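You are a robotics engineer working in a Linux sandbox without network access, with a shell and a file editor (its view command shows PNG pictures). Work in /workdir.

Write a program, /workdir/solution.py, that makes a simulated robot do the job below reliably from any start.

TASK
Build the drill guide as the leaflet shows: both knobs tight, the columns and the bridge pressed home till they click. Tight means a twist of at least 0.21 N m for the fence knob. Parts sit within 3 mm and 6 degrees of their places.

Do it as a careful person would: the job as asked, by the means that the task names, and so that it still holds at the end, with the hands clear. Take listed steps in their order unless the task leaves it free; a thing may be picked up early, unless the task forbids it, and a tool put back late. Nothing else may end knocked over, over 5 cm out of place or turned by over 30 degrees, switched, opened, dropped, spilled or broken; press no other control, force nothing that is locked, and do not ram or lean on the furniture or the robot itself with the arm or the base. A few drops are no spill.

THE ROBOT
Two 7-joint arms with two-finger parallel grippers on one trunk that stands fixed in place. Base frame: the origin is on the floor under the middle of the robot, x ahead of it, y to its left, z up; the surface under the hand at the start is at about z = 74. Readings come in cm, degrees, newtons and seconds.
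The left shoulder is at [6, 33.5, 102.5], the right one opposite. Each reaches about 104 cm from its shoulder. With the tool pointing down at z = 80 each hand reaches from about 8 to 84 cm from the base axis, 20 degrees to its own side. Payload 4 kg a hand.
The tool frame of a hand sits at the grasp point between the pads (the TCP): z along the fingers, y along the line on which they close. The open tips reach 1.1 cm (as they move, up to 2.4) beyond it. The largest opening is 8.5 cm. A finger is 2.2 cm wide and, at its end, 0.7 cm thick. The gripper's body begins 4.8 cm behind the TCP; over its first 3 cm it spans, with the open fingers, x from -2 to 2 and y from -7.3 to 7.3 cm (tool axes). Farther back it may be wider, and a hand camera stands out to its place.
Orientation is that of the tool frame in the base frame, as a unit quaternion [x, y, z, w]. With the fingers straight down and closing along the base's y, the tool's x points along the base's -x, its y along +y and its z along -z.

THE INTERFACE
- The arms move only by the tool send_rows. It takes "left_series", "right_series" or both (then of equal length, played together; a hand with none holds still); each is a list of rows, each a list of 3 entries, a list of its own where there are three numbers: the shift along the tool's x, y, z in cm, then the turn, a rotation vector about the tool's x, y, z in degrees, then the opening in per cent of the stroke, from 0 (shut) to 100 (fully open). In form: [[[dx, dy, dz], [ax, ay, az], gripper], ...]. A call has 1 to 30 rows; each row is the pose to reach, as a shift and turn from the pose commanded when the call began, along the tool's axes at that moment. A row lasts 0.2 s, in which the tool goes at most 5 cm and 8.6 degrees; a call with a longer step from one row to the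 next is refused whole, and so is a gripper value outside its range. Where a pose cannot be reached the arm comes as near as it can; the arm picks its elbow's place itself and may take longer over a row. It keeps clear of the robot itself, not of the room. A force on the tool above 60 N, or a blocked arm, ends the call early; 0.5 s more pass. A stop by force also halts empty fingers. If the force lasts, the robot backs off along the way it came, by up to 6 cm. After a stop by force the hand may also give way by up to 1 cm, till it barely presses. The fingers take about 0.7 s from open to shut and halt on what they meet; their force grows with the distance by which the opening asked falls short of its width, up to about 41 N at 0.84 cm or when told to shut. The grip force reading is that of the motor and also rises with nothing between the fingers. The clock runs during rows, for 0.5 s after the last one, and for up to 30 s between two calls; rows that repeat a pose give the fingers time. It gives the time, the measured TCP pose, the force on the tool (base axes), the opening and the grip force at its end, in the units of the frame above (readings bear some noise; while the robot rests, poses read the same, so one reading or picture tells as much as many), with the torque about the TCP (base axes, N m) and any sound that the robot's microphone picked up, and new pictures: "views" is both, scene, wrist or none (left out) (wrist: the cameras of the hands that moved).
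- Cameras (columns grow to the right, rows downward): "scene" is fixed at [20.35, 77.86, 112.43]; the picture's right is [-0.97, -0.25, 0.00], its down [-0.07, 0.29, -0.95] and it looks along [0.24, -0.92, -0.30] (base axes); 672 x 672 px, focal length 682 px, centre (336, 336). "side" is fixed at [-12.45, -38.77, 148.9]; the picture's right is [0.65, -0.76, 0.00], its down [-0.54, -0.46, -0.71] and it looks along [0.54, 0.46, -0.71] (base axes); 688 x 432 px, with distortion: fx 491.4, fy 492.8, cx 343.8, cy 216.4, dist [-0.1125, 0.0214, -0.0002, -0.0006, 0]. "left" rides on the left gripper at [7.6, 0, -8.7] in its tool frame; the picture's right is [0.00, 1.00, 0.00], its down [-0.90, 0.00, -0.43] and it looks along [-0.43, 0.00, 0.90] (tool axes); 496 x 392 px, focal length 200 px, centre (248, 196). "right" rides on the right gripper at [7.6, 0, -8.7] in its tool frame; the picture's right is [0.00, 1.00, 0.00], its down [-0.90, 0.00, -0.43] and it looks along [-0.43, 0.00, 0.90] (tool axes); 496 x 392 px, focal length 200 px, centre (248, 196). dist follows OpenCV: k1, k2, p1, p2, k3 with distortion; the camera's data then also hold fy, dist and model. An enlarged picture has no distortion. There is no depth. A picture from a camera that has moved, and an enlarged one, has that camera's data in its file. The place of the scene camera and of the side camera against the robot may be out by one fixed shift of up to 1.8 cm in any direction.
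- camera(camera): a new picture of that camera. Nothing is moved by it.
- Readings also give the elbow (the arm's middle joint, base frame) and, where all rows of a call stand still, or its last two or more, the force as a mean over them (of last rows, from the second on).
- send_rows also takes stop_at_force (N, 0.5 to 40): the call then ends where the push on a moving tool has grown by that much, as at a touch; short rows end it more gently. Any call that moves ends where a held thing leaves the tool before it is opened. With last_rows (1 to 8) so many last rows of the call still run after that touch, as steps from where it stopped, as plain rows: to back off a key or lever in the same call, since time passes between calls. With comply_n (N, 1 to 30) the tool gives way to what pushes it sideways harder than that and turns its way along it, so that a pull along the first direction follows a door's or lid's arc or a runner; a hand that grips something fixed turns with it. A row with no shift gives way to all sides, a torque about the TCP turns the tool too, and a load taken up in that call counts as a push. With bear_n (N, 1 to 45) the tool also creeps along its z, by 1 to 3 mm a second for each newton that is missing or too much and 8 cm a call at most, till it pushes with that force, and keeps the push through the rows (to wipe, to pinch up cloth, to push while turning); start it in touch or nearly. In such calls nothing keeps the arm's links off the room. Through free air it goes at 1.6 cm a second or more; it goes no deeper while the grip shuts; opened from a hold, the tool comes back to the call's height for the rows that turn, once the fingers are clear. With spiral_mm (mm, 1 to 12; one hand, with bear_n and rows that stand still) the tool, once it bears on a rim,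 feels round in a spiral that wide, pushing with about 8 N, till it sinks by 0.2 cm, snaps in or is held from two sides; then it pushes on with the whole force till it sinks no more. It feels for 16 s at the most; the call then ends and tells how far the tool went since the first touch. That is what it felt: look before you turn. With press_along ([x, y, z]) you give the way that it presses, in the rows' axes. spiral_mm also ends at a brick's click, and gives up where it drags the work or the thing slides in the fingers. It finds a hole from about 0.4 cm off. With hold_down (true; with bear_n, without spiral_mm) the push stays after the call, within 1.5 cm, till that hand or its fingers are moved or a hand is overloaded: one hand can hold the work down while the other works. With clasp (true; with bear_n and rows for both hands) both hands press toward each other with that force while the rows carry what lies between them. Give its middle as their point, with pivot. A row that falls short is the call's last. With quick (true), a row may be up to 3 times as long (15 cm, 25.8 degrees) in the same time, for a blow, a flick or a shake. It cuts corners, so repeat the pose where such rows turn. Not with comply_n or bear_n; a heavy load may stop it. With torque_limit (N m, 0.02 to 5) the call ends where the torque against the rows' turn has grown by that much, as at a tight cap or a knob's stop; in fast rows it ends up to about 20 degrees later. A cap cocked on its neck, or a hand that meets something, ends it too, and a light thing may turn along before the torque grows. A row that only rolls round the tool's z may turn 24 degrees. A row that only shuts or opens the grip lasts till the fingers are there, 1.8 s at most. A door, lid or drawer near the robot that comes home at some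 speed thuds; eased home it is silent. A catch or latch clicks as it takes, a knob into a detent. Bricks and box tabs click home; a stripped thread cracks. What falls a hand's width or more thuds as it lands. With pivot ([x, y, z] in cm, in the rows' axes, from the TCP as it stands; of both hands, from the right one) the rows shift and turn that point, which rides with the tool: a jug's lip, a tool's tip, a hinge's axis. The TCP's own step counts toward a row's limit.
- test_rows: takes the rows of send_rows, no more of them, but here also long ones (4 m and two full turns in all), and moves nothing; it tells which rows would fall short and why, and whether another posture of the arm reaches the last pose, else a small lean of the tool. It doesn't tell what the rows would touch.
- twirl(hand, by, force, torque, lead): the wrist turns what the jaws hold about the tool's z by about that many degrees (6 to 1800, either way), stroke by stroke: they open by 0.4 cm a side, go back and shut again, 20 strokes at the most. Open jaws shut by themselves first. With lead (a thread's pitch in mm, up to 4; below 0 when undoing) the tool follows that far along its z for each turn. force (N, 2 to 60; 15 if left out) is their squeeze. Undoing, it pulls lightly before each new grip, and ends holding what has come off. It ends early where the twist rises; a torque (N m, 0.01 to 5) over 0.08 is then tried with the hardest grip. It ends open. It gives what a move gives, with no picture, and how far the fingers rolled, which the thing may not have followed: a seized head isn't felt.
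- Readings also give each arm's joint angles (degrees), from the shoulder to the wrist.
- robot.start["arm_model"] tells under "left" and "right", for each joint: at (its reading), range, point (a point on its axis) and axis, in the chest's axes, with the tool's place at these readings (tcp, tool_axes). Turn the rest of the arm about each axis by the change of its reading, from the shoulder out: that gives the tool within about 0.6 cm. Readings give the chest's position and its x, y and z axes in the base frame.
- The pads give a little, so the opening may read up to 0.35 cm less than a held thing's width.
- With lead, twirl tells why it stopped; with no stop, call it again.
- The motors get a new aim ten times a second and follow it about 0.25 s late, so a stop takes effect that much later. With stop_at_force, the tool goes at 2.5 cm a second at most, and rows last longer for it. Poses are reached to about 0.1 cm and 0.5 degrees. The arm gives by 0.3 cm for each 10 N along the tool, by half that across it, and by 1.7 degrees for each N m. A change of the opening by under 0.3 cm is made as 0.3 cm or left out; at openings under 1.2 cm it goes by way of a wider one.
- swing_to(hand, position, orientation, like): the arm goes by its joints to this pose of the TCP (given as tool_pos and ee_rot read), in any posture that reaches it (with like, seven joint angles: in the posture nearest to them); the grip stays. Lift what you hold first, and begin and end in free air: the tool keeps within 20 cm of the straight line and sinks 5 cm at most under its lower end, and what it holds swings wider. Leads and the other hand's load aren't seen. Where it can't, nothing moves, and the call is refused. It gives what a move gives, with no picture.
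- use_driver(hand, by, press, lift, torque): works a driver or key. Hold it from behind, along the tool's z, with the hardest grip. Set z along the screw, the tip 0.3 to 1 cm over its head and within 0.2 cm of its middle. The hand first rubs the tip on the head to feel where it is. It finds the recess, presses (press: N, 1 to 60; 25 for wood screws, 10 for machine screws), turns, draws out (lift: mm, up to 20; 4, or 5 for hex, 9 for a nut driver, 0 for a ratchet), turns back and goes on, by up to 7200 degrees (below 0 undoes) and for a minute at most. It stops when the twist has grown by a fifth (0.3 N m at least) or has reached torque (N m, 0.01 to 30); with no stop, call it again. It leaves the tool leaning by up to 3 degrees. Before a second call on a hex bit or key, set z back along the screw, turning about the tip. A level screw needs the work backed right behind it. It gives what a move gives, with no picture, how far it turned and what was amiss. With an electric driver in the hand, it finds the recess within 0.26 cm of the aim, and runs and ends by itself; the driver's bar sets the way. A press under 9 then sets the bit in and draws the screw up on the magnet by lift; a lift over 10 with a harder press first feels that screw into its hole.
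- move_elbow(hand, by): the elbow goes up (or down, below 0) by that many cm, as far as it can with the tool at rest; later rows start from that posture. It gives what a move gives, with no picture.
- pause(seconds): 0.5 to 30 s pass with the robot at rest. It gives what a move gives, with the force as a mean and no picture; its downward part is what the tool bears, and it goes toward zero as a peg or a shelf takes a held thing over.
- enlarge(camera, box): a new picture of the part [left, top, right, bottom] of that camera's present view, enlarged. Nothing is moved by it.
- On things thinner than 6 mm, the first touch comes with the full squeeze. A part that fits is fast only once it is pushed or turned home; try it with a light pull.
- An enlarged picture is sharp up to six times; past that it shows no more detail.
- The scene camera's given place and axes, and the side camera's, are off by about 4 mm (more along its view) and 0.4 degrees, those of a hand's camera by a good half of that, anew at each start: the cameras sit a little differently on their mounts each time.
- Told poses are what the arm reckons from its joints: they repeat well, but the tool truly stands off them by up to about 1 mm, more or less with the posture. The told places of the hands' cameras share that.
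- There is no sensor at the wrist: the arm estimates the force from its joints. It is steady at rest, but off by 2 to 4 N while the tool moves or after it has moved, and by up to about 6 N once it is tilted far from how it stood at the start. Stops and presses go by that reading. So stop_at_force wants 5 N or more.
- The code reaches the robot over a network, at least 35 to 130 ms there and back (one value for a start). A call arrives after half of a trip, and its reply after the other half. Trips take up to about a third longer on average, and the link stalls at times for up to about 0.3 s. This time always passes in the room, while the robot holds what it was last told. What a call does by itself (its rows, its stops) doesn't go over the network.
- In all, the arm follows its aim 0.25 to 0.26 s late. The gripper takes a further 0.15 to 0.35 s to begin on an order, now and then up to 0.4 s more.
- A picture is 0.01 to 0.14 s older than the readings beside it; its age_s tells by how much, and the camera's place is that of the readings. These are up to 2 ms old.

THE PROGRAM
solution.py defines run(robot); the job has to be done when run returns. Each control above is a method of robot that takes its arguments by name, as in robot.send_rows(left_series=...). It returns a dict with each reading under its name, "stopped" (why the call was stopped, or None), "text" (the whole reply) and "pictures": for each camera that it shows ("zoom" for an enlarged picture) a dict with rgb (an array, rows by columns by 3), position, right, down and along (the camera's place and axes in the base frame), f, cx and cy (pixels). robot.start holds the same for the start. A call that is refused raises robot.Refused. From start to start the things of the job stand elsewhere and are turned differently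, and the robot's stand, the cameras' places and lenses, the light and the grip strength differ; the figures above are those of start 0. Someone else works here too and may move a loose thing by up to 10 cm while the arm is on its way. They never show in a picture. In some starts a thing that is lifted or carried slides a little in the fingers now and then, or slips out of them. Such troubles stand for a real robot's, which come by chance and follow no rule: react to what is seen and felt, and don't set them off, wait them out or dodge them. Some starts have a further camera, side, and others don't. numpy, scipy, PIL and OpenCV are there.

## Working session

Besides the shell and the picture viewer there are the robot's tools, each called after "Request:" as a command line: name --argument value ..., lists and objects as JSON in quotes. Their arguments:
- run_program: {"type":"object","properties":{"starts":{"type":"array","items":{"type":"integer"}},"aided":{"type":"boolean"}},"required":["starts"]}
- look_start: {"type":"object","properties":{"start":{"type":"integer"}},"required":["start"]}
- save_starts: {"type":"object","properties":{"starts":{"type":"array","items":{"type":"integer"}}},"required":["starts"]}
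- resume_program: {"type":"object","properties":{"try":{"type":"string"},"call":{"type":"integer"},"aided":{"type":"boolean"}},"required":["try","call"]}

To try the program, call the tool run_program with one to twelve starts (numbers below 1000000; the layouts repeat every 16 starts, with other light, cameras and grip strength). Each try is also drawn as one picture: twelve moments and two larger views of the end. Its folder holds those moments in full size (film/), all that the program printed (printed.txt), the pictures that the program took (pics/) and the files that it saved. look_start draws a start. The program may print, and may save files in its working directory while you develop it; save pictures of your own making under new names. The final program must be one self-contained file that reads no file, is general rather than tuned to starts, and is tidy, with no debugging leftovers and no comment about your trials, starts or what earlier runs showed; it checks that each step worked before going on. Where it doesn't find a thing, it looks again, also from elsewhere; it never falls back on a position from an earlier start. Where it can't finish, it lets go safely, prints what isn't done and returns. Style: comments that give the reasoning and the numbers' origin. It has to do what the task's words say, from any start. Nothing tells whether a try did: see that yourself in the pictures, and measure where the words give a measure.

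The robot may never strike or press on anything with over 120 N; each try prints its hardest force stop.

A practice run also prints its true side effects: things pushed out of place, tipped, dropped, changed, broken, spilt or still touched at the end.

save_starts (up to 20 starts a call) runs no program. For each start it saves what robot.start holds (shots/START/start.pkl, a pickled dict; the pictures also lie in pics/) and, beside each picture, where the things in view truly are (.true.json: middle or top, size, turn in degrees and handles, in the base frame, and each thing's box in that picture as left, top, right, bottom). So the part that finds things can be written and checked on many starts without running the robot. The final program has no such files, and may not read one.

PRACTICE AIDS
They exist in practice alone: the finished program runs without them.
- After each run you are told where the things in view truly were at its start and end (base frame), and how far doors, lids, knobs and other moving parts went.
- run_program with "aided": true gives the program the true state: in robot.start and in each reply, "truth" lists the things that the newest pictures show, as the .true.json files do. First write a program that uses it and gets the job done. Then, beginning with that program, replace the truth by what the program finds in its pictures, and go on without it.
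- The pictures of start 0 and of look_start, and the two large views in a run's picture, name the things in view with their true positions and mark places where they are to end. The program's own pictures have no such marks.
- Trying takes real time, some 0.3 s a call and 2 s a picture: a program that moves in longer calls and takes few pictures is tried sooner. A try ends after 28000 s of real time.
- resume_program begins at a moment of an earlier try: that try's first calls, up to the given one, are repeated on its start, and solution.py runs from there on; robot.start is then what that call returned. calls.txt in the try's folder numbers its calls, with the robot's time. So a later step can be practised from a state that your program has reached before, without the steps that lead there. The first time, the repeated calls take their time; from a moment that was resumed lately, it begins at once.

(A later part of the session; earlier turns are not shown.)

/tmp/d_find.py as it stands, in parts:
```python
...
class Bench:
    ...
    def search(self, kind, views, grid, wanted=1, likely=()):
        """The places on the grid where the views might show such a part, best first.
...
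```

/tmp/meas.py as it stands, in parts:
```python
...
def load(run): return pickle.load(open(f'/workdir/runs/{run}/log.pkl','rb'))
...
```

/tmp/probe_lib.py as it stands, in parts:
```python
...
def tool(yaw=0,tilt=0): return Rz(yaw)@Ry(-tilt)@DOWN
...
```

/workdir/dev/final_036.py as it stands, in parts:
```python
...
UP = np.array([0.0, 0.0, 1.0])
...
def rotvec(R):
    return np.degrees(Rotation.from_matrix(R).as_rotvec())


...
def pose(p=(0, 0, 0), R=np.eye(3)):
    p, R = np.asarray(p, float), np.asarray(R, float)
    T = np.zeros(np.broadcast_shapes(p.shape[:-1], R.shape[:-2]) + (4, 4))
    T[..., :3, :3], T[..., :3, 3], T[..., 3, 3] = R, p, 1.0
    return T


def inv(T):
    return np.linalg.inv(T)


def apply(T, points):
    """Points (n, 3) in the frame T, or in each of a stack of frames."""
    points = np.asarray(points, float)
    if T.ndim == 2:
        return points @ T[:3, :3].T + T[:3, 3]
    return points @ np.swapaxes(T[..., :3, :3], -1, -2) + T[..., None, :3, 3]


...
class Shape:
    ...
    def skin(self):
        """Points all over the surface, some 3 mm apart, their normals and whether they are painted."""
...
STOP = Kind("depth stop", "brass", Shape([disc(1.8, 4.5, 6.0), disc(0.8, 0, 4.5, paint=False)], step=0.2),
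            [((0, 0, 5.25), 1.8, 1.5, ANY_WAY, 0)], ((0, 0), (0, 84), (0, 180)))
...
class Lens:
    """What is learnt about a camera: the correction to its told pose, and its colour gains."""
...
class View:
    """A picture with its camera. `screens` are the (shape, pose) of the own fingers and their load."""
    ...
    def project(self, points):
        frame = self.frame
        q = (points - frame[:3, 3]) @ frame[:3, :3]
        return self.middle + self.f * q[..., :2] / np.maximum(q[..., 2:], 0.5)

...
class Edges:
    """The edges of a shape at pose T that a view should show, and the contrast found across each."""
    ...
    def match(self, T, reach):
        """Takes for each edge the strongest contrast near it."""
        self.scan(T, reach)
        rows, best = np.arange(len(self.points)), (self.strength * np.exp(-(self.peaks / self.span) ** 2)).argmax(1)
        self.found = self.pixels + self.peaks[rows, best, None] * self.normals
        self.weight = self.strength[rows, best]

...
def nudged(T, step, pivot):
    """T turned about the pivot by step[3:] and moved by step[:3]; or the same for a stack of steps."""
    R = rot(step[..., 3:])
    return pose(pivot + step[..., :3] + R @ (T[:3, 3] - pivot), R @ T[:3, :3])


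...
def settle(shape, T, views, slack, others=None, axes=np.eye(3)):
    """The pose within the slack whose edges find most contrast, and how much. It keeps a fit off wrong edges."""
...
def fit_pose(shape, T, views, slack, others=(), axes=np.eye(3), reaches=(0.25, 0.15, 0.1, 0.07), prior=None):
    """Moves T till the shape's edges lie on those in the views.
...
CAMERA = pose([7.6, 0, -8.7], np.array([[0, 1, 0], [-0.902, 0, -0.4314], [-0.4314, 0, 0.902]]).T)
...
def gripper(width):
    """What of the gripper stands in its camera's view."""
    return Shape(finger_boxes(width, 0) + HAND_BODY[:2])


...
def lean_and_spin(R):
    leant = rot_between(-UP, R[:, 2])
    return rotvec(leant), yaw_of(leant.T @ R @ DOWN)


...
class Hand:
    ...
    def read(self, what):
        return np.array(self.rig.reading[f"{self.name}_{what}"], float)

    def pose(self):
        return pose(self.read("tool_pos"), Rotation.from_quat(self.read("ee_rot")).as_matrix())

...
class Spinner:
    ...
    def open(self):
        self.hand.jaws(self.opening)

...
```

View /tmp/v.png

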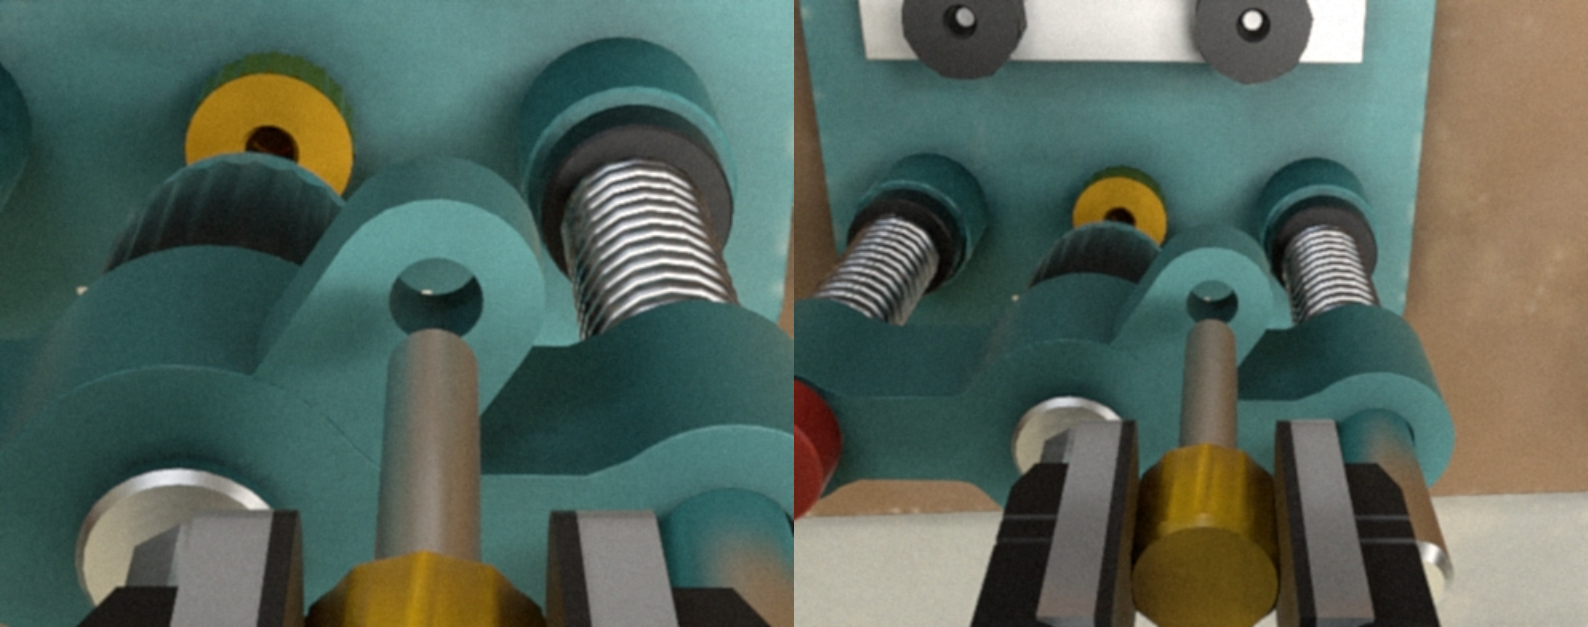

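```bash
cd /workdir; export OMP_NUM_THREADS=1; cat > dev/t54.py <<'EOF'
import json, sys, cv2, numpy as np, time
np.set_printoptions(precision=2, suppress=True, linewidth=200)
G={'__name__':'offline'}; exec(compile(open('/workdir/dev/final_036.py').read(),'sol','exec'),G); globals().update({k:v for k,v in G.items() if not k.startswith('__')})
def pic(n,run='036_start233'):
    d=json.load(open(f'/workdir/runs/{run}/pics/{n}_zoom.json')); d['rgb']=cv2.imread(f'/workdir/runs/{run}/pics/{n}_zoom.png')[...,::-1].copy(); return d
lens=Lens(); P=[pic(856),pic(857)]
v=View(P[0],lens); tool=v.told@inv(CAMERA); print(tool[:3,3], lean_and_spin(tool[:3,:3]))
views=[View(p,lens,[(gripper(1.8),tool)]) for p in P]
axes=tool[:3,:3]
for z in (4.5,4.75,5.0,5.25,5.5):
    T=pose(tool[:3,3]-z*UP)
    firm,borne=fit_pose(STOP.shape,T,views,(0.15,0.05,0.05,0.7,2,1),[],axes)
    c=STOP.shape.skin()[0].mean(0)
    sh=lambda A:'shift %s turn %s'%((apply(A,c)-apply(T,c))@axes, rotvec(A[:3,:3]@T[:3,:3].T)@axes)
    print(z,'firm %.2f'%borne,sh(firm), 'radius',STOP.radius)
    slid,_=settle(STOP.shape,T,views,(0.5,0.08,1.0,1,15,1.5),[],axes)
    f,b=fit_pose(STOP.shape,slid,views,(0.15,0.05,0.6,0.7,10,1),[],axes,prior=T)
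    print('   settle',sh(slid),'-> %.2f'%b,sh(f))
EOF
python3 dev/t54.py; for r in runs/02[6-9]_* runs/03[0-4]_*; do [ -f $r/dev.txt ] && awk -v r=$r '/>> do /{on=($0 ~ /depth stop/)} on && /fit measure_hold/{print r, $0}' $r/dev.txt; done | cut -c1-150 | head -120
```

```text
[51.47 -0.52 97.05] (array([ 0.04, -0.26,  0.  ]), np.float64(-2.4953418844716766))
4.5 firm 0.39 shift [ 0.02 -0.01  0.  ] turn [ 0.    0.01 -0.  ] radius 5.28854624383938
   settle shift [0.05 0.02 1.41] turn [ -0.06 -11.83   0.28] -> 0.49 shift [ 0.16 -0.01  1.31] turn [  0.01 -10.93   0.  ]
4.75 firm 0.45 shift [ 0.05 -0.01  0.  ] turn [-0.03 -0.47 -0.  ] radius 5.28854624383938
   settle shift [0.08 0.02 1.12] turn [  0.02 -12.75  -0.33] -> 0.50 shift [ 0.13 -0.01  1.11] turn [  0.01 -10.82   0.  ]
5.0 firm 0.46 shift [-0.04 -0.   -0.  ] turn [-0.04  0.43  0.  ] radius 5.28854624383938
   settle shift [0. 0. 0.] turn [0. 0. 0.] -> 0.47 shift [-0.   -0.   -0.04] turn [-0.1   1.39  0.01]
5.25 firm 0.44 shift [-0.02 -0.01 -0.  ] turn [-0.1   0.11  0.  ] radius 5.28854624383938
   settle shift [0.31 0.03 0.6 ] turn [-0.21 -1.79 -0.29] -> 0.63 shift [ 0.1  -0.01  1.03] turn [-0.35 -0.12  0.  ]
5.5 firm 0.45 shift [-0.   -0.01 -0.  ] turn [-0.16  0.25  0.  ] radius 5.28854624383938
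   settle shift [0.18 0.02 0.52] turn [ 0.07 -0.22 -0.75] -> 0.63 shift [ 0.08 -0.01  0.82] turn [-0.35 -0.08  0.  ]
runs/026_start48  935 1203.5    fit measure_hold 2 shift [-0.09  0.09 -0.  ] turn [-0.5  -0.64  0.41] support 0.57 ERR [-0.2   0.04  0.05] tilt 0/1
runs/026_start48  935 1203.5    fit measure_hold 2 shift [-0.03  0.09 -0.18] turn [-0.55 -0.84  0.45] support 0.58 ERR [-0.11 -0.05  0.19] tilt 1/1
runs/026_start48  940 1208.0    fit measure_hold 2 shift [-0.02 -0.02 -0.  ] turn [ 0.15  0.17 -0.13] support 0.59 ERR [-0.15  0.1   0.07] tilt 1/1
runs/026_start48  940 1208.0    fit measure_hold 2 shift [-0.03 -0.02  0.04] turn [ 0.16 -0.01 -0.13] support 0.60 ERR [-0.17  0.12  0.03] tilt 1/1
runs/026_start49  606  994.5    fit measure_hold 2 shift [ 0.   -0.07 -0.  ] turn [ 0.63 -0.12 -0.17] support 0.67 ERR [-0.04  0.09  0.05] tilt 1/1
runs/026_start49  606  994.5    fit measure_hold 2 shift [ 0.01 -0.07 -0.04] turn [ 0.63 -0.09 -0.17] support 0.66 ERR [-0.03  0.08  0.09] tilt 1/1
runs/026_start50  790 1409.0    fit measure_hold 2 shift [-0.12 -0.05 -0.01] turn [ 0.6  -0.29  0.  ] support 0.68 ERR [-0.07  0.07  0.04] tilt 1/1
runs/026_start50  790 1409.0    fit measure_hold 2 shift [-0.02 -0.05 -0.  ] turn [ 0.33  3.71 -0.05] support 0.58 ERR [ 0.02 -0.03  0.03] tilt 4/1
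runs/026_start53  649 1102.0    fit measure_hold 2 shift [-0.07 -0.02 -0.  ] turn [-0.26 -0.25  0.07] support 0.57 ERR [ 0.01  0.05 -0.06] tilt 1/1
runs/026_start53  649 1102.0    fit measure_hold 2 shift [-0.01 -0.02 -0.1 ] turn [-0.26 -0.53  0.06] support 0.58 ERR [0.05 0.   0.03] tilt 1/1
runs/026_start56  577 1009.1    fit measure_hold 2 shift [-0.03 -0.05 -0.  ] turn [ 0.31 -0.62  0.  ] support 0.64 ERR [ 0.16 -0.03  0.02] tilt 1/1
runs/026_start56  577 1009.1    fit measure_hold 2 shift [-0.01 -0.05 -0.03] turn [ 0.3  -0.79  0.01] support 0.64 ERR [ 0.14 -0.03  0.04] tilt 1/1
runs/028_start67  746 1376.5    fit measure_hold 2 shift [-0.05  0.02 -0.  ] turn [0.1  0.04 0.  ] support 0.62 ERR [0.06 0.04 0.02] tilt 0/0
runs/028_start67  746 1376.5    fit measure_hold 2 shift [ 0.    0.02 -0.09] turn [ 0.07 -0.11  0.  ] support 0.63 ERR [0.02 0.04 0.11] tilt 0/0
runs/028_start68  629 1132.9    fit measure_hold 2 shift [-0.03 -0.02 -0.  ] turn [ 0.21 -0.42  0.  ] support 0.68 ERR [-0.03  0.11 -0.03] tilt 0/0
runs/028_start68  629 1132.9    fit measure_hold 2 shift [-0.01 -0.02 -0.04] turn [ 0.22 -0.53  0.  ] support 0.68 ERR [-0.01  0.09  0.  ] tilt 1/0
runs/028_start70  539 1000.2    fit measure_hold 2 shift [-0.05 -0.03 -0.  ] turn [ 0.41 -0.54 -0.22] support 0.70 ERR [ 0.05  0.01 -0.03] tilt 1/1
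runs/028_start70  539 1000.2    fit measure_hold 2 shift [-0.   -0.03 -0.18] turn [ 0.43 -0.27 -0.23] support 0.70 ERR [-0.05  0.01  0.13] tilt 1/1
runs/028_start74  970 1840.7    fit measure_hold 1 shift [-0.04  0.01 -0.  ] turn [ 0.   -0.03 -0.1 ] support 0.23 ERR [-1.12  4.31 -0.28] tilt 84/91
runs/028_start74  970 1840.7    fit measure_hold 1 shift [-0.02  0.02 -0.04] turn [ 0.    0.12 -0.09] support 0.23 ERR [-1.12  4.34 -0.24] tilt 84/91
runs/028_start74 1078 2002.9    fit measure_hold 2 shift [0.06 0.01 0.01] turn [ 0.01 -0.38  0.07] support 0.23 ERR [-0.2   0.08 -4.32] tilt 0/173
runs/028_start74 1078 2002.9    fit measure_hold 2 shift [-0.01  0.03 -0.  ] turn [ 0.01 -4.26  0.13] support 0.30 ERR [-0.27  0.05 -4.39] tilt 4/173
runs/028_start74 1085 2009.5    fit measure_hold 2 shift [0.01 0.   0.  ] turn [0.01 0.59 0.07] support 0.25 ERR [ 0.09  0.12 -4.38] tilt 1/177
runs/028_start74 1085 2009.5    fit measure_hold 2 shift [0.   0.   0.02] turn [0.   0.76 0.02] support 0.25 ERR [ 0.11  0.12 -4.39] tilt 1/177
runs/028_start74 1092 2015.5    fit measure_hold 2 shift [ 0.04 -0.    0.  ] turn [ 0.03 -0.06  0.27] support 0.26 ERR [ 0.01  0.07 -4.34] tilt 1/176
runs/028_start74 1092 2015.5    fit measure_hold 2 shift [-0.03 -0.01 -0.17] turn [ 0.   -7.36  0.03] support 0.28 ERR [-0.24  0.01 -4.36] tilt 7/176
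runs/028_start74 1099 2021.3    fit measure_hold 2 shift [-0.03  0.   -0.  ] turn [-0.    0.37  0.  ] support 0.25 ERR [-0.    0.09 -4.46] tilt 0/176
runs/028_start74 1099 2021.3    fit measure_hold 2 shift [ 0.02 -0.   -0.  ] turn [0.01 2.24 0.08] support 0.27 ERR [ 0.03  0.1  -4.41] tilt 2/176
runs/028_start74 1106 2027.1    fit measure_hold 2 shift [0.02 0.   0.  ] turn [0.01 0.42 0.07] support 0.24 ERR [ 0.05 -0.01 -4.39] tilt 0/176
runs/028_start74 1106 2027.1    fit measure_hold 2 shift [-0.03 -0.02 -0.22] turn [ 0.01 -7.51  0.2 ] support 0.31 ERR [-0.25 -0.06 -4.39] tilt 8/176
runs/028_start74 1110 2035.0    fit measure_hold 1 shift [-0.12 -0.   -0.01] turn [-0.    0.56 -0.01] support 0.21 ERR [-0.91  4.63 -0.07] tilt 92/91
runs/028_start74 1110 2035.0    fit measure_hold 1 shift [-0.01 -0.   -0.22] turn [-0.   -0.23 -0.03] support 0.25 ERR [-0.88  4.5   0.13] tilt 93/91
runs/028_start74 1152 2110.5    fit measure_hold 2 shift [0.01 0.06 0.  ] turn [-0.12 -0.07  0.44] support 0.66 ERR [ 0.01  0.14 -0.01] tilt 0/1
runs/028_start74 1152 2110.5    fit measure_hold 2 shift [-0.07  0.06  0.12] turn [-0.12 -0.6   0.42] support 0.66 ERR [ 0.14  0.22 -0.  ] tilt 1/1
runs/028_start75  796 1472.4    fit measure_hold 1 shift [-0.03 -0.01 -0.  ] turn [-0.02 -0.3  -0.32] support 0.39 ERR [-0.23  0.56  0.96] tilt 84/62
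runs/028_start75  796 1472.4    fit measure_hold 1 shift [-0.05 -0.01  0.04] turn [-0.02 -1.03 -0.3 ] support 0.40 ERR [-0.22  0.53  0.91] tilt 83/62
runs/028_start75  814 1501.8    fit measure_hold 2 shift [-0.04  0.03 -0.  ] turn [ 0.08 -0.31 -0.26] support 0.68 ERR [-0.02  0.06  0.06] tilt 1/1
runs/028_start75  814 1501.8    fit measure_hold 2 shift [-0.01  0.03 -0.01] turn [ 0.08 -0.47 -0.27] support 0.66 ERR [-0.05  0.07  0.03] tilt 1/1
runs/029_start77  589 1012.8    fit measure_hold 2 shift [-0.06  0.07 -0.  ] turn [-0.2  -0.28  0.  ] support 0.40 ERR [-0.14  0.1  -0.09] tilt 1/1
runs/029_start77  589 1012.8    fit measure_hold 2 shift [-0.07  0.08 -0.57] turn [-0.08 -0.84  0.  ] support 0.59 ERR [-0.12  0.11  0.48] tilt 1/1
runs/029_start77  589 1012.8    fit measure_hold 2 shift [-0.02  0.   -0.22] turn [ 0.01 -6.26  0.01] support 0.30 ERR [ 0.59 -0.01  0.21] tilt 22/1
runs/029_start77  589 1012.8    fit measure_hold 2 shift [-0.11  0.03 -1.01] turn [ -0.21 -13.01   0.02] support 0.37 ERR [-0.67  0.07  1.02] tilt 3/1
runs/029_start77  600 1026.8    fit measure_hold 2 shift [0.01 0.03 0.  ] turn [0.2  0.18 0.  ] support 0.62 ERR [-0.08  0.07  0.51] tilt 1/1
runs/029_start77  600 1026.8    fit measure_hold 2 shift [-0.02  0.03  0.06] turn [0.19 0.3  0.  ] support 0.63 ERR [-0.05  0.07  0.46] tilt 1/1
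runs/029_start77  612 1041.5    fit measure_hold 2 shift [0.02 0.05 0.  ] turn [-0.09  0.83  0.  ] support 0.60 ERR [-0.04  0.15  0.51] tilt 1/2
runs/029_start77  612 1041.5    fit measure_hold 2 shift [-0.01  0.05  0.05] turn [-0.1   1.06  0.  ] support 0.60 ERR [-0.02  0.15  0.47] tilt 1/2
runs/029_start77  618 1047.2    fit measure_hold 2 shift [-0.01 -0.02  0.  ] turn [ 0.18  0.15 -0.  ] support 0.63 ERR [-0.05  0.09  0.47] tilt 0/1
runs/029_start77  618 1047.2    fit measure_hold 2 shift [-0.01 -0.02  0.01] turn [ 0.17  0.2  -0.  ] support 0.63 ERR [-0.05  0.09  0.47] tilt 0/1
runs/029_start77  626 1057.2    fit measure_hold 2 shift [0.01 0.02 0.  ] turn [-0.21  0.04  0.  ] support 0.63 ERR [-0.11  0.11  0.45] tilt 0/1
runs/029_start77  626 1057.2    fit measure_hold 2 shift [-0.01  0.02  0.2 ] turn [-0.19  3.45  0.03] support 0.56 ERR [-0.12  0.11  0.25] tilt 4/1
runs/029_start77  632 1063.1    fit measure_hold 2 shift [-0.01 -0.01  0.  ] turn [ 0.04  0.04 -0.  ] support 0.62 ERR [-0.04  0.13  0.52] tilt 0/1
runs/029_start77  632 1063.1    fit measure_hold 2 shift [-0.02 -0.01  0.01] turn [ 0.04  0.07 -0.  ] support 0.62 ERR [-0.03  0.13  0.51] tilt 0/1
runs/029_start77  644 1078.4    fit measure_hold 2 shift [-0.01 -0.    0.  ] turn [0.02 0.27 0.  ] support 0.63 ERR [-0.07  0.14  0.49] tilt 0/1
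runs/029_start77  644 1078.4    fit measure_hold 2 shift [-0.01 -0.    0.  ] turn [0.02 0.34 0.  ] support 0.64 ERR [-0.07  0.14  0.49] tilt 0/1
runs/029_start77  650 1084.2    fit measure_hold 2 shift [ 0.04 -0.01  0.  ] turn [ 0.05 -0.02 -0.  ] support 0.62 ERR [-0.05  0.06  0.56] tilt 0/1
runs/029_start77  650 1084.2    fit measure_hold 2 shift [ 0.   -0.01  0.09] turn [ 0.03  0.05 -0.  ] support 0.62 ERR [-0.01  0.06  0.48] tilt 0/1
runs/029_start77  659 1100.3    fit measure_hold 1 shift [ 0.02 -0.04  0.  ] turn [-0.02  0.21  0.  ] support 0.60 ERR [ 0.2  -0.04  0.44] tilt 0/1
runs/029_start77  659 1100.3    fit measure_hold 1 shift [-0.01 -0.03  0.06] turn [ 0.09  0.25 -0.  ] support 0.56 ERR [ 0.18 -0.06  0.38] tilt 0/1
runs/029_start77  688 1153.7    fit measure_hold 2 shift [-0.03  0.02 -0.  ] turn [ 0.41 -0.37  0.01] support 0.66 ERR [-0.18 -0.12 -0.06] tilt 1/1
runs/029_start77  688 1153.7    fit measure_hold 2 shift [ 0.    0.02 -0.07] turn [ 0.4  -0.46  0.01] support 0.66 ERR [-0.15 -0.13  0.  ] tilt 1/1
runs/029_start78  637 1013.0    fit measure_hold 2 shift [-0.05 -0.06 -0.  ] turn [ 0.37 -0.45  0.01] support 0.62 ERR [ 0.07 -0.04  0.09] tilt 1/0
runs/029_start78  637 1013.0    fit measure_hold 2 shift [-0.02 -0.06 -0.06] turn [ 0.34 -0.66  0.01] support 0.61 ERR [ 0.04 -0.04  0.14] tilt 1/0
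runs/029_start83  668 1189.1    fit measure_hold 2 shift [-0.17 -0.05 -0.01] turn [ 0.47 -0.63  0.01] support 0.56 ERR [ 0.11 -0.15  0.02] tilt 1/1
runs/029_start83  668 1189.1    fit measure_hold 2 shift [-0.05 -0.05 -0.3 ] turn [ 0.6  -0.66  0.01] support 0.62 ERR [-0.   -0.08  0.31] tilt 1/1
runs/029_start89  661 1276.6    fit measure_hold 2 shift [0.03 0.04 0.  ] turn [-0.05 -0.36  0.  ] support 0.67 ERR [-0.03 -0.   -0.02] tilt 1/0
runs/029_start89  661 1276.6    fit measure_hold 2 shift [0.02 0.04 0.02] turn [-0.04 -0.36  0.  ] support 0.67 ERR [-0.04  0.   -0.04] tilt 1/0
runs/029_start92  697 1282.9    fit measure_hold 2 shift [-0.13  0.07 -0.01] turn [-0.3  -0.22  0.  ] support 0.64 ERR [ 0.08  0.03 -0.05] tilt 0/0
runs/029_start92  697 1282.9    fit measure_hold 2 shift [-0.05  0.07  0.12] turn [-0.01  6.58  0.01] support 0.50 ERR [-0.08  0.04 -0.18] tilt 7/0
runs/030_start104  636 1074.8    fit measure_hold 2 shift [ 0.03 -0.01  0.  ] turn [-0.18 -0.03  0.  ] support 0.64 ERR [ 0.13 -0.01 -0.06] tilt 0/0
runs/030_start104  636 1074.8    fit measure_hold 2 shift [ 0.03 -0.01  0.01] turn [-0.18 -0.02  0.  ] support 0.63 ERR [ 0.13 -0.01 -0.07] tilt 0/0
runs/030_start79  628 1128.1    fit measure_hold 2 shift [-0.05  0.03 -0.  ] turn [-0.32 -0.14  0.  ] support 0.67 ERR [-0.13  0.06 -0.09] tilt 0/0
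runs/030_start79  628 1128.1    fit measure_hold 2 shift [-0.02  0.03  0.07] turn [-0.25  3.31  0.03] support 0.60 ERR [-0.09  0.01 -0.17] tilt 3/0
runs/030_start95  595 1050.4    fit measure_hold 2 shift [0.04 0.01 0.  ] turn [-0.46  0.05 -0.  ] support 0.56 ERR [-0.01 -0.12  0.02] tilt 1/1
runs/030_start95  595 1050.4    fit measure_hold 2 shift [0.01 0.01 0.07] turn [-0.44  0.06 -0.  ] support 0.56 ERR [ 0.01 -0.13 -0.05] tilt 1/1
runs/030_start96  621 1009.5    fit measure_hold 2 shift [-0.09 -0.02 -0.01] turn [ 0.05 -0.67 -0.05] support 0.69 ERR [ 0.12 -0.01 -0.  ] tilt 1/0
runs/030_start96  621 1009.5    fit measure_hold 2 shift [-0.02 -0.02 -0.22] turn [ 0.07 -0.62 -0.06] support 0.70 ERR [-0.02  0.03  0.17] tilt 1/0
runs/030_start97  565  956.0    fit measure_hold 2 shift [-0.11  0.   -0.01] turn [-0.07  1.06  0.02] support 0.29 ERR [0.08 0.13 0.01] tilt 1/2
runs/030_start97  565  956.0    fit measure_hold 2 shift [-0.05  0.1  -0.24] turn [-0.77 -0.39  0.2 ] support 0.56 ERR [-0.01  0.03  0.22] tilt 1/2
runs/030_start97  565  956.0    fit measure_hold 2 shift [0.02 0.04 0.27] turn [-0.24  0.7  -0.07] support 0.42 ERR [-0.14  0.86 -0.13] tilt 16/2
runs/030_start97  565  956.0    fit measure_hold 2 shift [-0.15  0.07 -1.07] turn [ -0.38 -18.42   0.06] support 0.36 ERR [ 0.2  -0.62  1.11] tilt 3/2
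runs/030_start98  570  917.7    fit measure_hold 2 shift [-0.02 -0.   -0.  ] turn [-0.42  0.01  0.01] support 0.69 ERR [-0.05  0.06 -0.04] tilt 1/1
runs/030_start98  570  917.7    fit measure_hold 2 shift [-0.   -0.   -0.03] turn [-0.42 -0.04  0.  ] support 0.69 ERR [-0.04  0.05 -0.02] tilt 1/1
runs/031_start100  455  837.6    fit measure_hold 2 shift [-0.05 -0.02 -0.  ] turn [-0.23 -0.37 -0.01] support 0.64 ERR [ 0.03 -0.03 -0.01] tilt 1/1
runs/031_start100  455  837.6    fit measure_hold 2 shift [-0.   -0.02 -0.1 ] turn [-0.25 -0.55 -0.01] support 0.64 ERR [-0.02 -0.03  0.09] tilt 1/1
runs/031_start101  961 1940.8    fit measure_hold 1 shift [ 0.03 -0.    0.  ] turn [-0.2  -0.37  0.19] support 0.47 ERR [-0.09  0.01  0.09] tilt 1/2
runs/031_start101  961 1940.8    fit measure_hold 1 shift [-0.    0.    0.06] turn [-0.23 -0.7   0.21] support 0.47 ERR [-0.13 -0.04  0.05] tilt 1/2
runs/031_start101 1098 2195.9    fit measure_hold 2 shift [-0.    0.06  0.  ] turn [-0.46 -0.33 -0.  ] support 0.66 ERR [-0.04  0.03  0.22] tilt 1/0
runs/031_start101 1098 2195.9    fit measure_hold 2 shift [-0.02  0.06  0.03] turn [-0.45 -0.37 -0.  ] support 0.66 ERR [-0.05  0.04  0.19] tilt 1/0
runs/031_start107  753 1457.0    fit measure_hold 1 shift [0.02 0.01 0.  ] turn [ 0.    0.09 -0.06] support 0.13 ERR [1.44 2.53 0.7 ] tilt 84/80
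runs/031_start107  753 1457.0    fit measure_hold 1 shift [0.1  0.   0.91] turn [0.   3.75 0.01] support 0.14 ERR [ 1.45  2.51 -0.17] tilt 88/80
runs/031_start107  753 1457.0    fit measure_hold 1 shift [0.13 0.   1.3 ] turn [ 0.    1.33 -0.02] support 0.12 ERR [ 1.55  2.11 -0.89] tilt 69/80
runs/031_start107  753 1457.0    fit measure_hold 1 shift [ 0.03 -0.01  0.32] turn [-0.01  1.11 -0.06] support 0.12 ERR [1.36 2.8  0.8 ] tilt 101/80
runs/031_start107  771 1483.4    fit measure_hold 2 shift [0.01 0.03 0.  ] turn [-0.06 -0.16 -0.2 ] support 0.39 ERR [ 0.08 -0.03 -0.01] tilt 0/3
runs/031_start107  771 1483.4    fit measure_hold 2 shift [-0.01  0.02 -0.09] turn [ 0.01 -4.82  0.05] support 0.45 ERR [-0.03  0.05  0.01] tilt 5/3
runs/031_start107  771 1483.4    fit measure_hold 2 shift [0.01 0.03 0.78] turn [0.04 9.46 0.18] support 0.47 ERR [ 0.09 -0.03 -0.56] tilt 7/3
runs/031_start107  771 1483.4    fit measure_hold 2 shift [0.06 0.01 0.76] turn [0.07 6.02 0.11] support 0.76 ERR [ 1.35 -0.73 -0.  ] tilt 22/3
runs/031_start107  883 1681.7    fit measure_hold 2 shift [ 0.03 -0.03  0.  ] turn [ 0.12 -1.88  0.46] support 0.52 ERR [ 0.02  0.04 -0.05] tilt 2/3
runs/031_start107  883 1681.7    fit measure_hold 2 shift [ 0.02 -0.03  0.13] turn [ 0.1  -3.68  0.39] support 0.49 ERR [ 0.11  0.02 -0.13] tilt 4/3
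runs/034_start102  528 1086.7    fit measure_hold 2 shift [-0.13 -0.01 -0.01] turn [ 0.37 -0.64 -0.19] support 0.57 ERR [-0.1   0.02  0.01] tilt 1/1
runs/034_start102  528 1086.7    fit measure_hold 2 shift [-0.01  0.   -0.27] turn [ 0.41 -0.87 -0.2 ] support 0.60 ERR [-0.06 -0.15  0.24] tilt 1/1
runs/034_start106 1042 2159.8    fit measure_hold 2 shift [-0.1  -0.02 -0.01] turn [-0.2  -0.07  0.05] support 0.67 ERR [ 0.01  0.11 -0.07] tilt 0/1
runs/034_start106 1042 2159.8    fit measure_hold 2 shift [-0.02 -0.02 -0.15] turn [-0.2  -0.35  0.05] support 0.67 ERR [0.07 0.05 0.06] tilt 0/1
runs/034_start108 1519 3098.9    fit measure_hold 2 shift [-0.04  0.09 -0.  ] turn [-0.42  0.2   0.01] support 0.54 ERR [-0.33 -0.05 -0.08] tilt 1/5
runs/034_start108 1519 3098.9    fit measure_hold 2 shift [-0.01  0.1   0.11] turn [-0.65  4.18  0.1 ] support 0.67 ERR [-0.26 -0.06 -0.19] tilt 4/5
runs/034_start108 1526 3105.9    fit measure_hold 2 shift [0.05 0.04 0.  ] turn [-0.04  2.55 -0.  ] support 0.66 ERR [-0.19 -0.11 -0.01] tilt 3/4
runs/034_start108 1526 3105.9    fit measure_hold 2 shift [-0.    0.04  0.23] turn [-0.26  7.46  0.07] support 0.73 ERR [-0.19 -0.11 -0.24] tilt 8/4
runs/034_start110  498  999.2    fit measure_hold 2 shift [-0.01 -0.01 -0.  ] turn [0.31 0.07 0.  ] support 0.65 ERR [-0.06  0.05 -0.02] tilt 1/1
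runs/034_start110  498  999.2    fit measure_hold 2 shift [-0.01 -0.01  0.  ] turn [0.29 0.04 0.  ] support 0.65 ERR [-0.06  0.05 -0.02] tilt 1/1
runs/034_start111  537  965.6    fit measure_hold 2 shift [-0.01  0.    0.  ] turn [ 0.31  0.25 -0.  ] support 0.68 ERR [-0.09  0.02 -0.06] tilt 0/1
runs/034_start111  537  965.6    fit measure_hold 2 shift [-0.01  0.    0.01] turn [ 0.31  0.3  -0.  ] support 0.68 ERR [-0.09  0.02 -0.07] tilt 0/1
```

```bash
cd /workdir; export OMP_NUM_THREADS=1; cat > dev/t54.py <<'EOF'
import json, sys, cv2, numpy as np, time
np.set_printoptions(precision=2, suppress=True, linewidth=200)
G={'__name__':'offline'}; exec(compile(open('/workdir/dev/final_036.py').read(),'sol','exec'),G); globals().update({k:v for k,v in G.items() if not k.startswith('__')})
def pic(n,run='036_start233'):
    d=json.load(open(f'/workdir/runs/{run}/pics/{n}_zoom.json')); d['rgb']=cv2.imread(f'/workdir/runs/{run}/pics/{n}_zoom.png')[...,::-1].copy(); return d
lens=Lens(); P=[pic(856),pic(857)]
v=View(P[0],lens); tool=v.told@inv(CAMERA); print(tool[:3,3], lean_and_spin(tool[:3,:3]))
views=[View(p,lens,[(gripper(1.8),tool)]) for p in P]
axes=tool[:3,:3]; ims=[]
def draw(T):
    out=[]
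    for v in views:
        im=cv2.resize(v.rgb[...,::-1].copy(),None,fx=1,fy=1)
        e=Edges(STOP.shape,T,v,[])
        for p in v.project(apply(T,e.points)): cv2.circle(im,(int(round(p[0])),int(round(p[1]))),1,(0,0,255),-1)
        out.append(im[:,150:380])
    return np.vstack(out)
for z in (6.25,6.5,6.75,7.0):
    T=pose(tool[:3,3]-z*UP)
    firm,borne=fit_pose(STOP.shape,T,views,(0.15,0.05,0.05,0.7,2,1),[],axes)
    c=STOP.shape.skin()[0].mean(0)
    sh=lambda A:'shift %s turn %s'%((apply(A,c)-apply(T,c))@axes, rotvec(A[:3,:3]@T[:3,:3].T)@axes)
    print(z,'firm %.2f'%borne,sh(firm))
    if z==6.75: ims+= [draw(T),draw(firm)]
    for turn in (0,-16,16):
        swung = nudged(T, np.append(0 * UP, turn * axes[:, 1]), apply(tool, UP))
        slid,_=settle(STOP.shape,swung,views,(0.5,0.08,1.0,1,15,1.5),[],axes)
        f,b=fit_pose(STOP.shape,slid,views,(0.15,0.05,0.6,0.7,10,1),[],axes,prior=swung)
        print('   ',turn,'settle',sh(slid),'-> %.2f'%b,sh(f))
        if z==6.75: ims.append(draw(f))
cv2.imwrite('/tmp/v.png',np.hstack(ims))
EOF
python3 dev/t54.py; grep -n " 771 \| 77[2-9] \| 78[0-9] " runs/031_start107/dev.txt | cut -c1-220 | head -40
```

```text
[51.47 -0.52 97.05] (array([ 0.04, -0.26,  0.  ]), np.float64(-2.4953418844716766))
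6.25 firm 0.61 shift [ 0.11 -0.01  0.01] turn [-0.37 -0.12  0.  ]
    0 settle shift [-0.29  0.06  0.68] turn [-0.2   0.71  1.54] -> 0.64 shift [ 0.02 -0.01  0.19] turn [-0.38 -0.09  0.  ]
    -16 settle shift [-0.53  0.05  0.21] turn [ -0.18 -26.51  -1.74] -> 0.59 shift [-0.45 -0.02 -0.1 ] turn [ -0.1  -30.75  -0.09]
    16 settle shift [0.02 0.04 0.11] turn [-0.12  0.57  0.12] -> 0.58 shift [ 0.37  0.   -0.41] turn [-0.18 -1.05 -0.03]
6.5 firm 0.63 shift [-0.   -0.01 -0.  ] turn [-0.38 -0.11  0.  ]
    0 settle shift [-0.12  0.03  0.25] turn [-0.59  1.64 -0.39] -> 0.63 shift [ 0.01 -0.01 -0.02] turn [-0.39 -0.08  0.  ]
    -16 settle shift [-0.57  0.07 -0.09] turn [  0.13 -29.77  -1.06] -> 0.56 shift [-0.53 -0.02 -0.2 ] turn [ -0.08 -30.55  -0.08]
    16 settle shift [0.23 0.04 0.31] turn [-0.45 16.06 -0.14] -> 0.36 shift [ 0.48  0.01 -0.18] turn [-0.02 14.65  0.01]
6.75 firm 0.63 shift [-0.13 -0.01 -0.01] turn [-0.36  0.15  0.  ]
    0 settle shift [-0.11  0.03 -0.06] turn [-0.61 -0.09 -0.87] -> 0.63 shift [-0.02 -0.01 -0.23] turn [-0.39 -0.07  0.  ]
    -16 settle shift [-0.27  0.06 -0.8 ] turn [ -1.15 -27.48  -1.53] -> 0.54 shift [-0.61 -0.02 -0.31] turn [ -0.09 -30.33  -0.08]
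    16 settle shift [ 0.26  0.02 -0.72] turn [ 0.25 -1.02 -0.81] -> 0.57 shift [ 0.44  0.01 -1.03] turn [-0.07 -1.37 -0.01]
7.0 firm 0.43 shift [0.03 0.   0.  ] turn [-0.18  0.83  0.01]
    0 settle shift [-0.42  0.01  0.17] turn [-0.49  1.17 -0.53] -> 0.64 shift [-0.04 -0.01 -0.43] turn [-0.41 -0.05  0.  ]
    -16 settle shift [-0.31 -0.   -0.95] turn [ -0.08 -24.93  -0.32] -> 0.38 shift [-0.69 -0.01 -0.24] turn [ -0.08 -23.03  -0.05]
    16 settle shift [ 0.19  0.06 -0.53] turn [ 0.15  3.9  -1.06] -> 0.41 shift [ 0.5   0.01 -1.1 ] turn [ 0.12  4.19 -0.  ]
765: 771 1483.4    fit measure_hold 2 shift [0.01 0.03 0.  ] turn [-0.06 -0.16 -0.2 ] support 0.39 ERR [ 0.08 -0.03 -0.01] tilt 0/3
766: 771 1483.4    fit measure_hold 2 shift [-0.01  0.02 -0.09] turn [ 0.01 -4.82  0.05] support 0.45 ERR [-0.03  0.05  0.01] tilt 5/3
767: 771 1483.4    fit measure_hold 2 shift [0.01 0.03 0.78] turn [0.04 9.46 0.18] support 0.47 ERR [ 0.09 -0.03 -0.56] tilt 7/3
768: 771 1483.4    fit measure_hold 2 shift [0.06 0.01 0.76] turn [0.07 6.02 0.11] support 0.76 ERR [ 1.35 -0.73 -0.  ] tilt 22/3
769: 771 1483.4    fit measure_guide 2 shift [-0.02  0.01 -0.  ] turn [0.   0.   0.03] support 0.52 base [-0.07 -0.13 -0.02] 0.5
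770: 771 1483.4 play_of [-0.    0.01 -0.  ] 
771: 772 1483.4       . r 4  [-2.87  3.22 21.43] F [-1.5, -1.9, -2.1] Mz 0.07 w 1.8 30.5 [55, 25, 7, 103, 44, 53, -106] !! right joints allow a turn about the tool's z of: [120.0, -300.0]
772: 773 1485.4       . r 7 {'stop_at_force': 6.0} [-2.94  3.27 20.43] F [-0.4, -1.2, 0.0] Mz 0.08 w 1.8 30.5 [55, 25, 7, 104, 45, 51, -108] !! right joints allow a turn about the tool's z of: [120.0, -300.0]
773: 774 1487.3       . r 9 {'stop_at_force': 6} [-3.02  3.28 17.  ] F [-2.2, 1.4, 0.1] Mz -0.2 w 1.8 30.9 [56, 29, 8, 106, 47, 47, -113] !! right joints allow a turn about the tool's z of: [160.0, -300.0]
774: 775 1489.7       . r 1  [-2.87  3.19 16.89] F [0.0, 0.3, -1.9] Mz -0.13 w 2.68 0.1 [56, 29, 8, 106, 47, 47, -113] !! right joints allow a turn about the tool's z of: [160.0, -300.0]
775: 776 1490.8       . r 2  [-4.53  4.12 19.33] F [1.1, 0.3, -0.1] Mz -0.26 w 2.68 0.1 [57, 26, 7, 105, 45, 51, -111] !! right joints allow a turn about the tool's z of: [110.0, -300.0]
776: 777 1491.8       . r 12  [-1.73  4.56 23.87] F [1.2, 2.0, -0.7] Mz -0.03 w 2.68 0.1 [16, 27, -2, 83, -18, 67, -91] !! right joints allow a turn about the tool's z of: [90.0, -330.0]
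777: 778 1495.1    fit measure_guide 1 shift [0.03 0.03 0.  ] turn [-0.    0.   -0.08] support 0.53 base [-0.04 -0.1  -0.02] 0.4
778: 778 1495.1    scored sits 1 0.00 shift [-0.12 -0.17 -0.07] turn 4.5 ERR [ 10.34 -10.06  11.54] tilt 4/83
779: 779 1495.1       . r 4  [-2.46  4.37 23.83] F [0.9, 1.5, -1.8] Mz -0.08 w 2.68 0.1 [14, 31, -6, 77, -15, 75, -75] !! right joints allow a turn about the tool's z of: [110.0, -310.0]
780: 781 1497.0       . r 22  [-0.93  0.09 23.86] F [-1.0, 3.0, -3.0] Mz -0.08 w 2.68 0.0 [16, 36, -32, 73, 33, 86, 49] !! right joints allow a turn about the tool's z of: [300.0, -140.0]
781: 783 1502.0       . r 12  [ 0.94  2.35 23.85] F [0.2, 1.8, -3.1] Mz -0.13 w 2.68 0.0 [-4, 31, -55, 92, 44, 61, 117] !! right joints allow a turn about the tool's z of: [360.0, -70.0]
782: 784 1505.1    fit measure_guide 3 shift [-0.01 -0.03  0.  ] turn [0.01 0.   0.01] support 0.55 base [-0.05 -0.13 -0.02] 0.4
783: 784 1505.1    scored sits 3 0.00 shift [-0.07 -0.15 -0.2 ] turn 4.6 ERR [ 10.32 -10.02  11.41] tilt 5/83
784: 784 1505.1 sits depth stop False 
785: 785 1505.1       . r 5  [ 0.89  1.49 24.06] F [1.0, 2.4, -1.7] Mz -0.2 w 2.68 0.1 [2, 31, -48, 88, 42, 67, 99] !! right joints allow a turn about the tool's z of: [360.0, -90.0]
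786: 787 1507.9       . r 22  [-3.74  2.34 24.01] F [1.7, 1.5, -2.4] Mz 0.03 w 2.68 0.1 [15, 39, -15, 63, 1, 93, -28] !! right joints allow a turn about the tool's z of: [170.0, -240.0]
787: 788 1512.9 inspect depth stop [-10.21   9.81   3.67] tilt 49 yaw 33 score 0.34 ERR [ 0.2  -1.42  1.5 ] tilt 49/83 from [-1.37  2.36 14.56] 1.00 
788: 789 1512.9       . r 7  [-12.5    8.96  13.14] F [0.4, 1.8, 0.2] Mz 0.02 w 2.68 0.1 [25, 42, -19, 81, 6, 75, -24] !! right joints allow a turn about the tool's z of: [210.0, -250.0]
```

View /tmp/v.png

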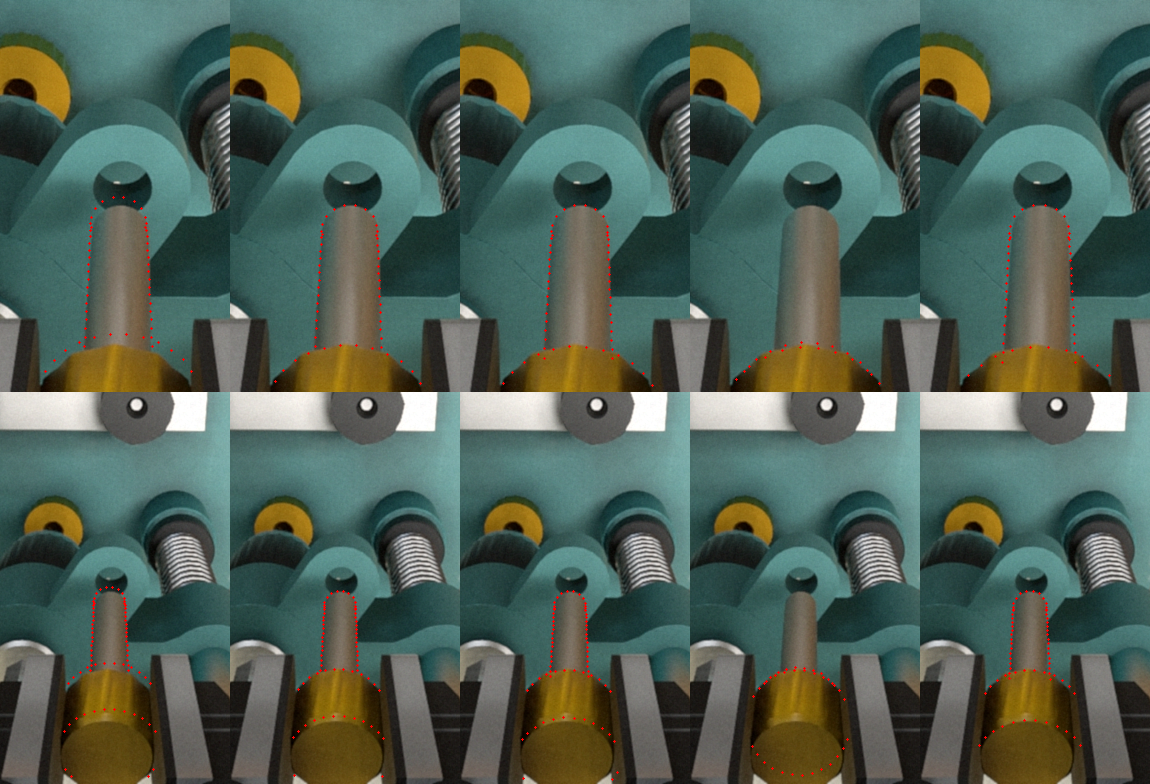

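```bash
cd /workdir; export OMP_NUM_THREADS=1; grep -n "    def edges" -A34 dev/final_036.py; grep -n "^def edges_in" -A12 dev/final_036.py; grep -n "^def ramp" -A4 dev/final_036.py; grep -h "mount" runs/031_start107/dev.txt | head; grep -h "mount" runs/029_start77/dev.txt | head -3
# which real, large swings/slides were accepted in earlier logs, by part
python3 - <<'EOF'
import glob,re
for f in sorted(glob.glob('/workdir/runs/0[23]*/dev.txt')):
    if f.split('/')[-2]<'026': continue
    part=None; groups={}
    for l in open(f):
        m=re.search(r'>> do (.*)',l)
        if m: part=m[1].strip()
        m=re.match(r'\s*(\d+)\s+\S+\s+fit measure_hold (\d) shift \[(.*?)\] turn \[(.*?)\] support (\S+) (.*)',l)
        if m: groups.setdefault((int(m[1]),part),[]).append((float(m[5]),float(m[4].split()[1]),m[6].strip(),m[2]))
    for (n,p),g in groups.items():
        if len(g)==4:
            s=[1.2*g[0][0]+0.02]+[x[0] for x in g[1:]]; k=s.index(max(s))
            if k>=2: print(f.split('/')[-2],n,p,'views',g[0][3],'won',k,['%.2f'%x for x in s],'turn %.0f'%(g[k][1]+(-16,16)[k-2]),g[k][2])
EOF
```

```text
257:    def edges(self, eye):
258-        """The creases and flanks that an eye can see."""
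259-        spun = rot_z(np.degrees(np.arctan2(eye[1], eye[0]))) if self.round else np.eye(3)
260-        eye = eye @ spun
261-        flanks = self.flanks(eye)
262-        points, ways, bored = self.creases()
263-        points, ways = np.vstack([points, flanks]), np.vstack([ways, np.tile(UP, (len(flanks), 1))])
264-        # What is hidden changes slowly with the eye's place, so it is kept for cells of about 6 degrees.
265-        cell = tuple(np.round(10 * unit(eye))) + (round(4 * np.log(norm(eye))), len(points))
266-        if cell not in self._seen:
267-            self._seen[cell] = (self.distance(points) > -0.03) & ~self.hides(points, eye, -0.015, 0.1)
268-        keep = self._seen[cell]
269-        return points[keep] @ spun.T, ways[keep] @ spun.T, np.pad(bored, (0, len(flanks)))[keep]
270-
271-    def skin(self):
272-        """Points all over the surface, some 3 mm apart, their normals and whether they are painted."""
273-        if self._skin is None:
274-            points, normals, painted = [], [], []
275-            step = max(0.3, self.step)
276-            for s in self.solids:
277-                p, n = s.outline(step)
278-                count = max(2, int(round((s.z1 - s.z0) / step)))
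279-                walls = [(p + (s.z0 + (i + 0.5) / count * (s.z1 - s.z0)) * UP, n) for i in range(count)]
280-                xs, ys = (np.arange(p[:, k].min() + step / 3, p[:, k].max(), step) for k in (0, 1))
281-                grid = np.array([(x, y, 0.0) for x in xs for y in ys]).reshape(-1, 3)
282-                faces = [(grid + z * UP, np.tile(sign * UP, (len(grid), 1))) for z, sign in ((s.z0, -1), (s.z1, 1))]
283-                for q, m in walls + faces:
284-                    keep = (self.distance(q + 0.1 * m) > 0.05) & (self.distance(q - 0.1 * m) < 0)
285-                    points.append(q[keep])
286-                    normals.append(m[keep])
287-                    painted.append(np.full(keep.sum(), s.paint))
288-            self._skin = np.vstack(points), np.vstack(normals), np.concatenate(painted)
289-        return self._skin
290-
291-
578:def edges_in(shape, T, views, others):
579-    if isinstance(shape, Guide):
580-        bodies = [(kind.shape, T @ seat) for kind, seat in shape.members]
581-        edges = [Edges(kind.shape, T, view, list(others or ()) + bodies[:k] + bodies[k + 1:], seat) for view in views
582-                 for k, (kind, seat) in enumerate(shape.members) if kind is not SPRING]  # a coil has no clean edge
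583-    else:
584-        edges = [Edges(shape, T, view, others) for view in views]
585-    return [e for e in edges if len(e.points) > 5]
586-
587-
588-def support(edges):
589-    """The share of the edges that the pictures bear out. Bores tell which way a part lies, so they count more."""
590-    borne, bored = np.concatenate([e.borne for e in edges]), np.concatenate([e.bored for e in edges])
721:def ramp(value, zero, one):
722-    return np.clip((value - zero) / (one - zero), 0, 1)
723-
724-
725-def colour_map(view, colour):
        mount [-0.02 -0.05  0.1 ] [-0.05  0.15  0.19] [1.09 1.06 1.11] 
        mount [0.02 0.16 0.21] [ 0.05 -0.16  0.04] [1.08 1.08 1.11] 
        mount [ 0.09  0.05 -0.24] [0.05 0.24 0.16] [0.9  0.98 1.03] 
        mount [0.03 0.22 0.14] [ 0.09 -0.15 -0.22] [0.85 0.87 0.92] 
031_start107 771 depth stop views 2 won 3 ['0.49', '0.45', '0.47', '0.76'] turn 22 ERR [ 1.35 -0.73 -0.  ] tilt 22/3
031_start107 934 bridge views 1 won 3 ['0.37', '0.58', '0.28', '0.73'] turn 8 ERR [-0.06  0.05  0.02] tilt 8/172
031_start107 1453 bridge views 1 won 3 ['0.24', '0.21', '0.13', '0.64'] turn 18 ERR [-0.04 -0.01 -0.01] tilt 161/162
031_start107 1472 bridge views 1 won 2 ['0.40', '0.70', '0.71', '0.50'] turn -16 ERR [-0.08 -0.05  0.06] tilt 16/164
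```

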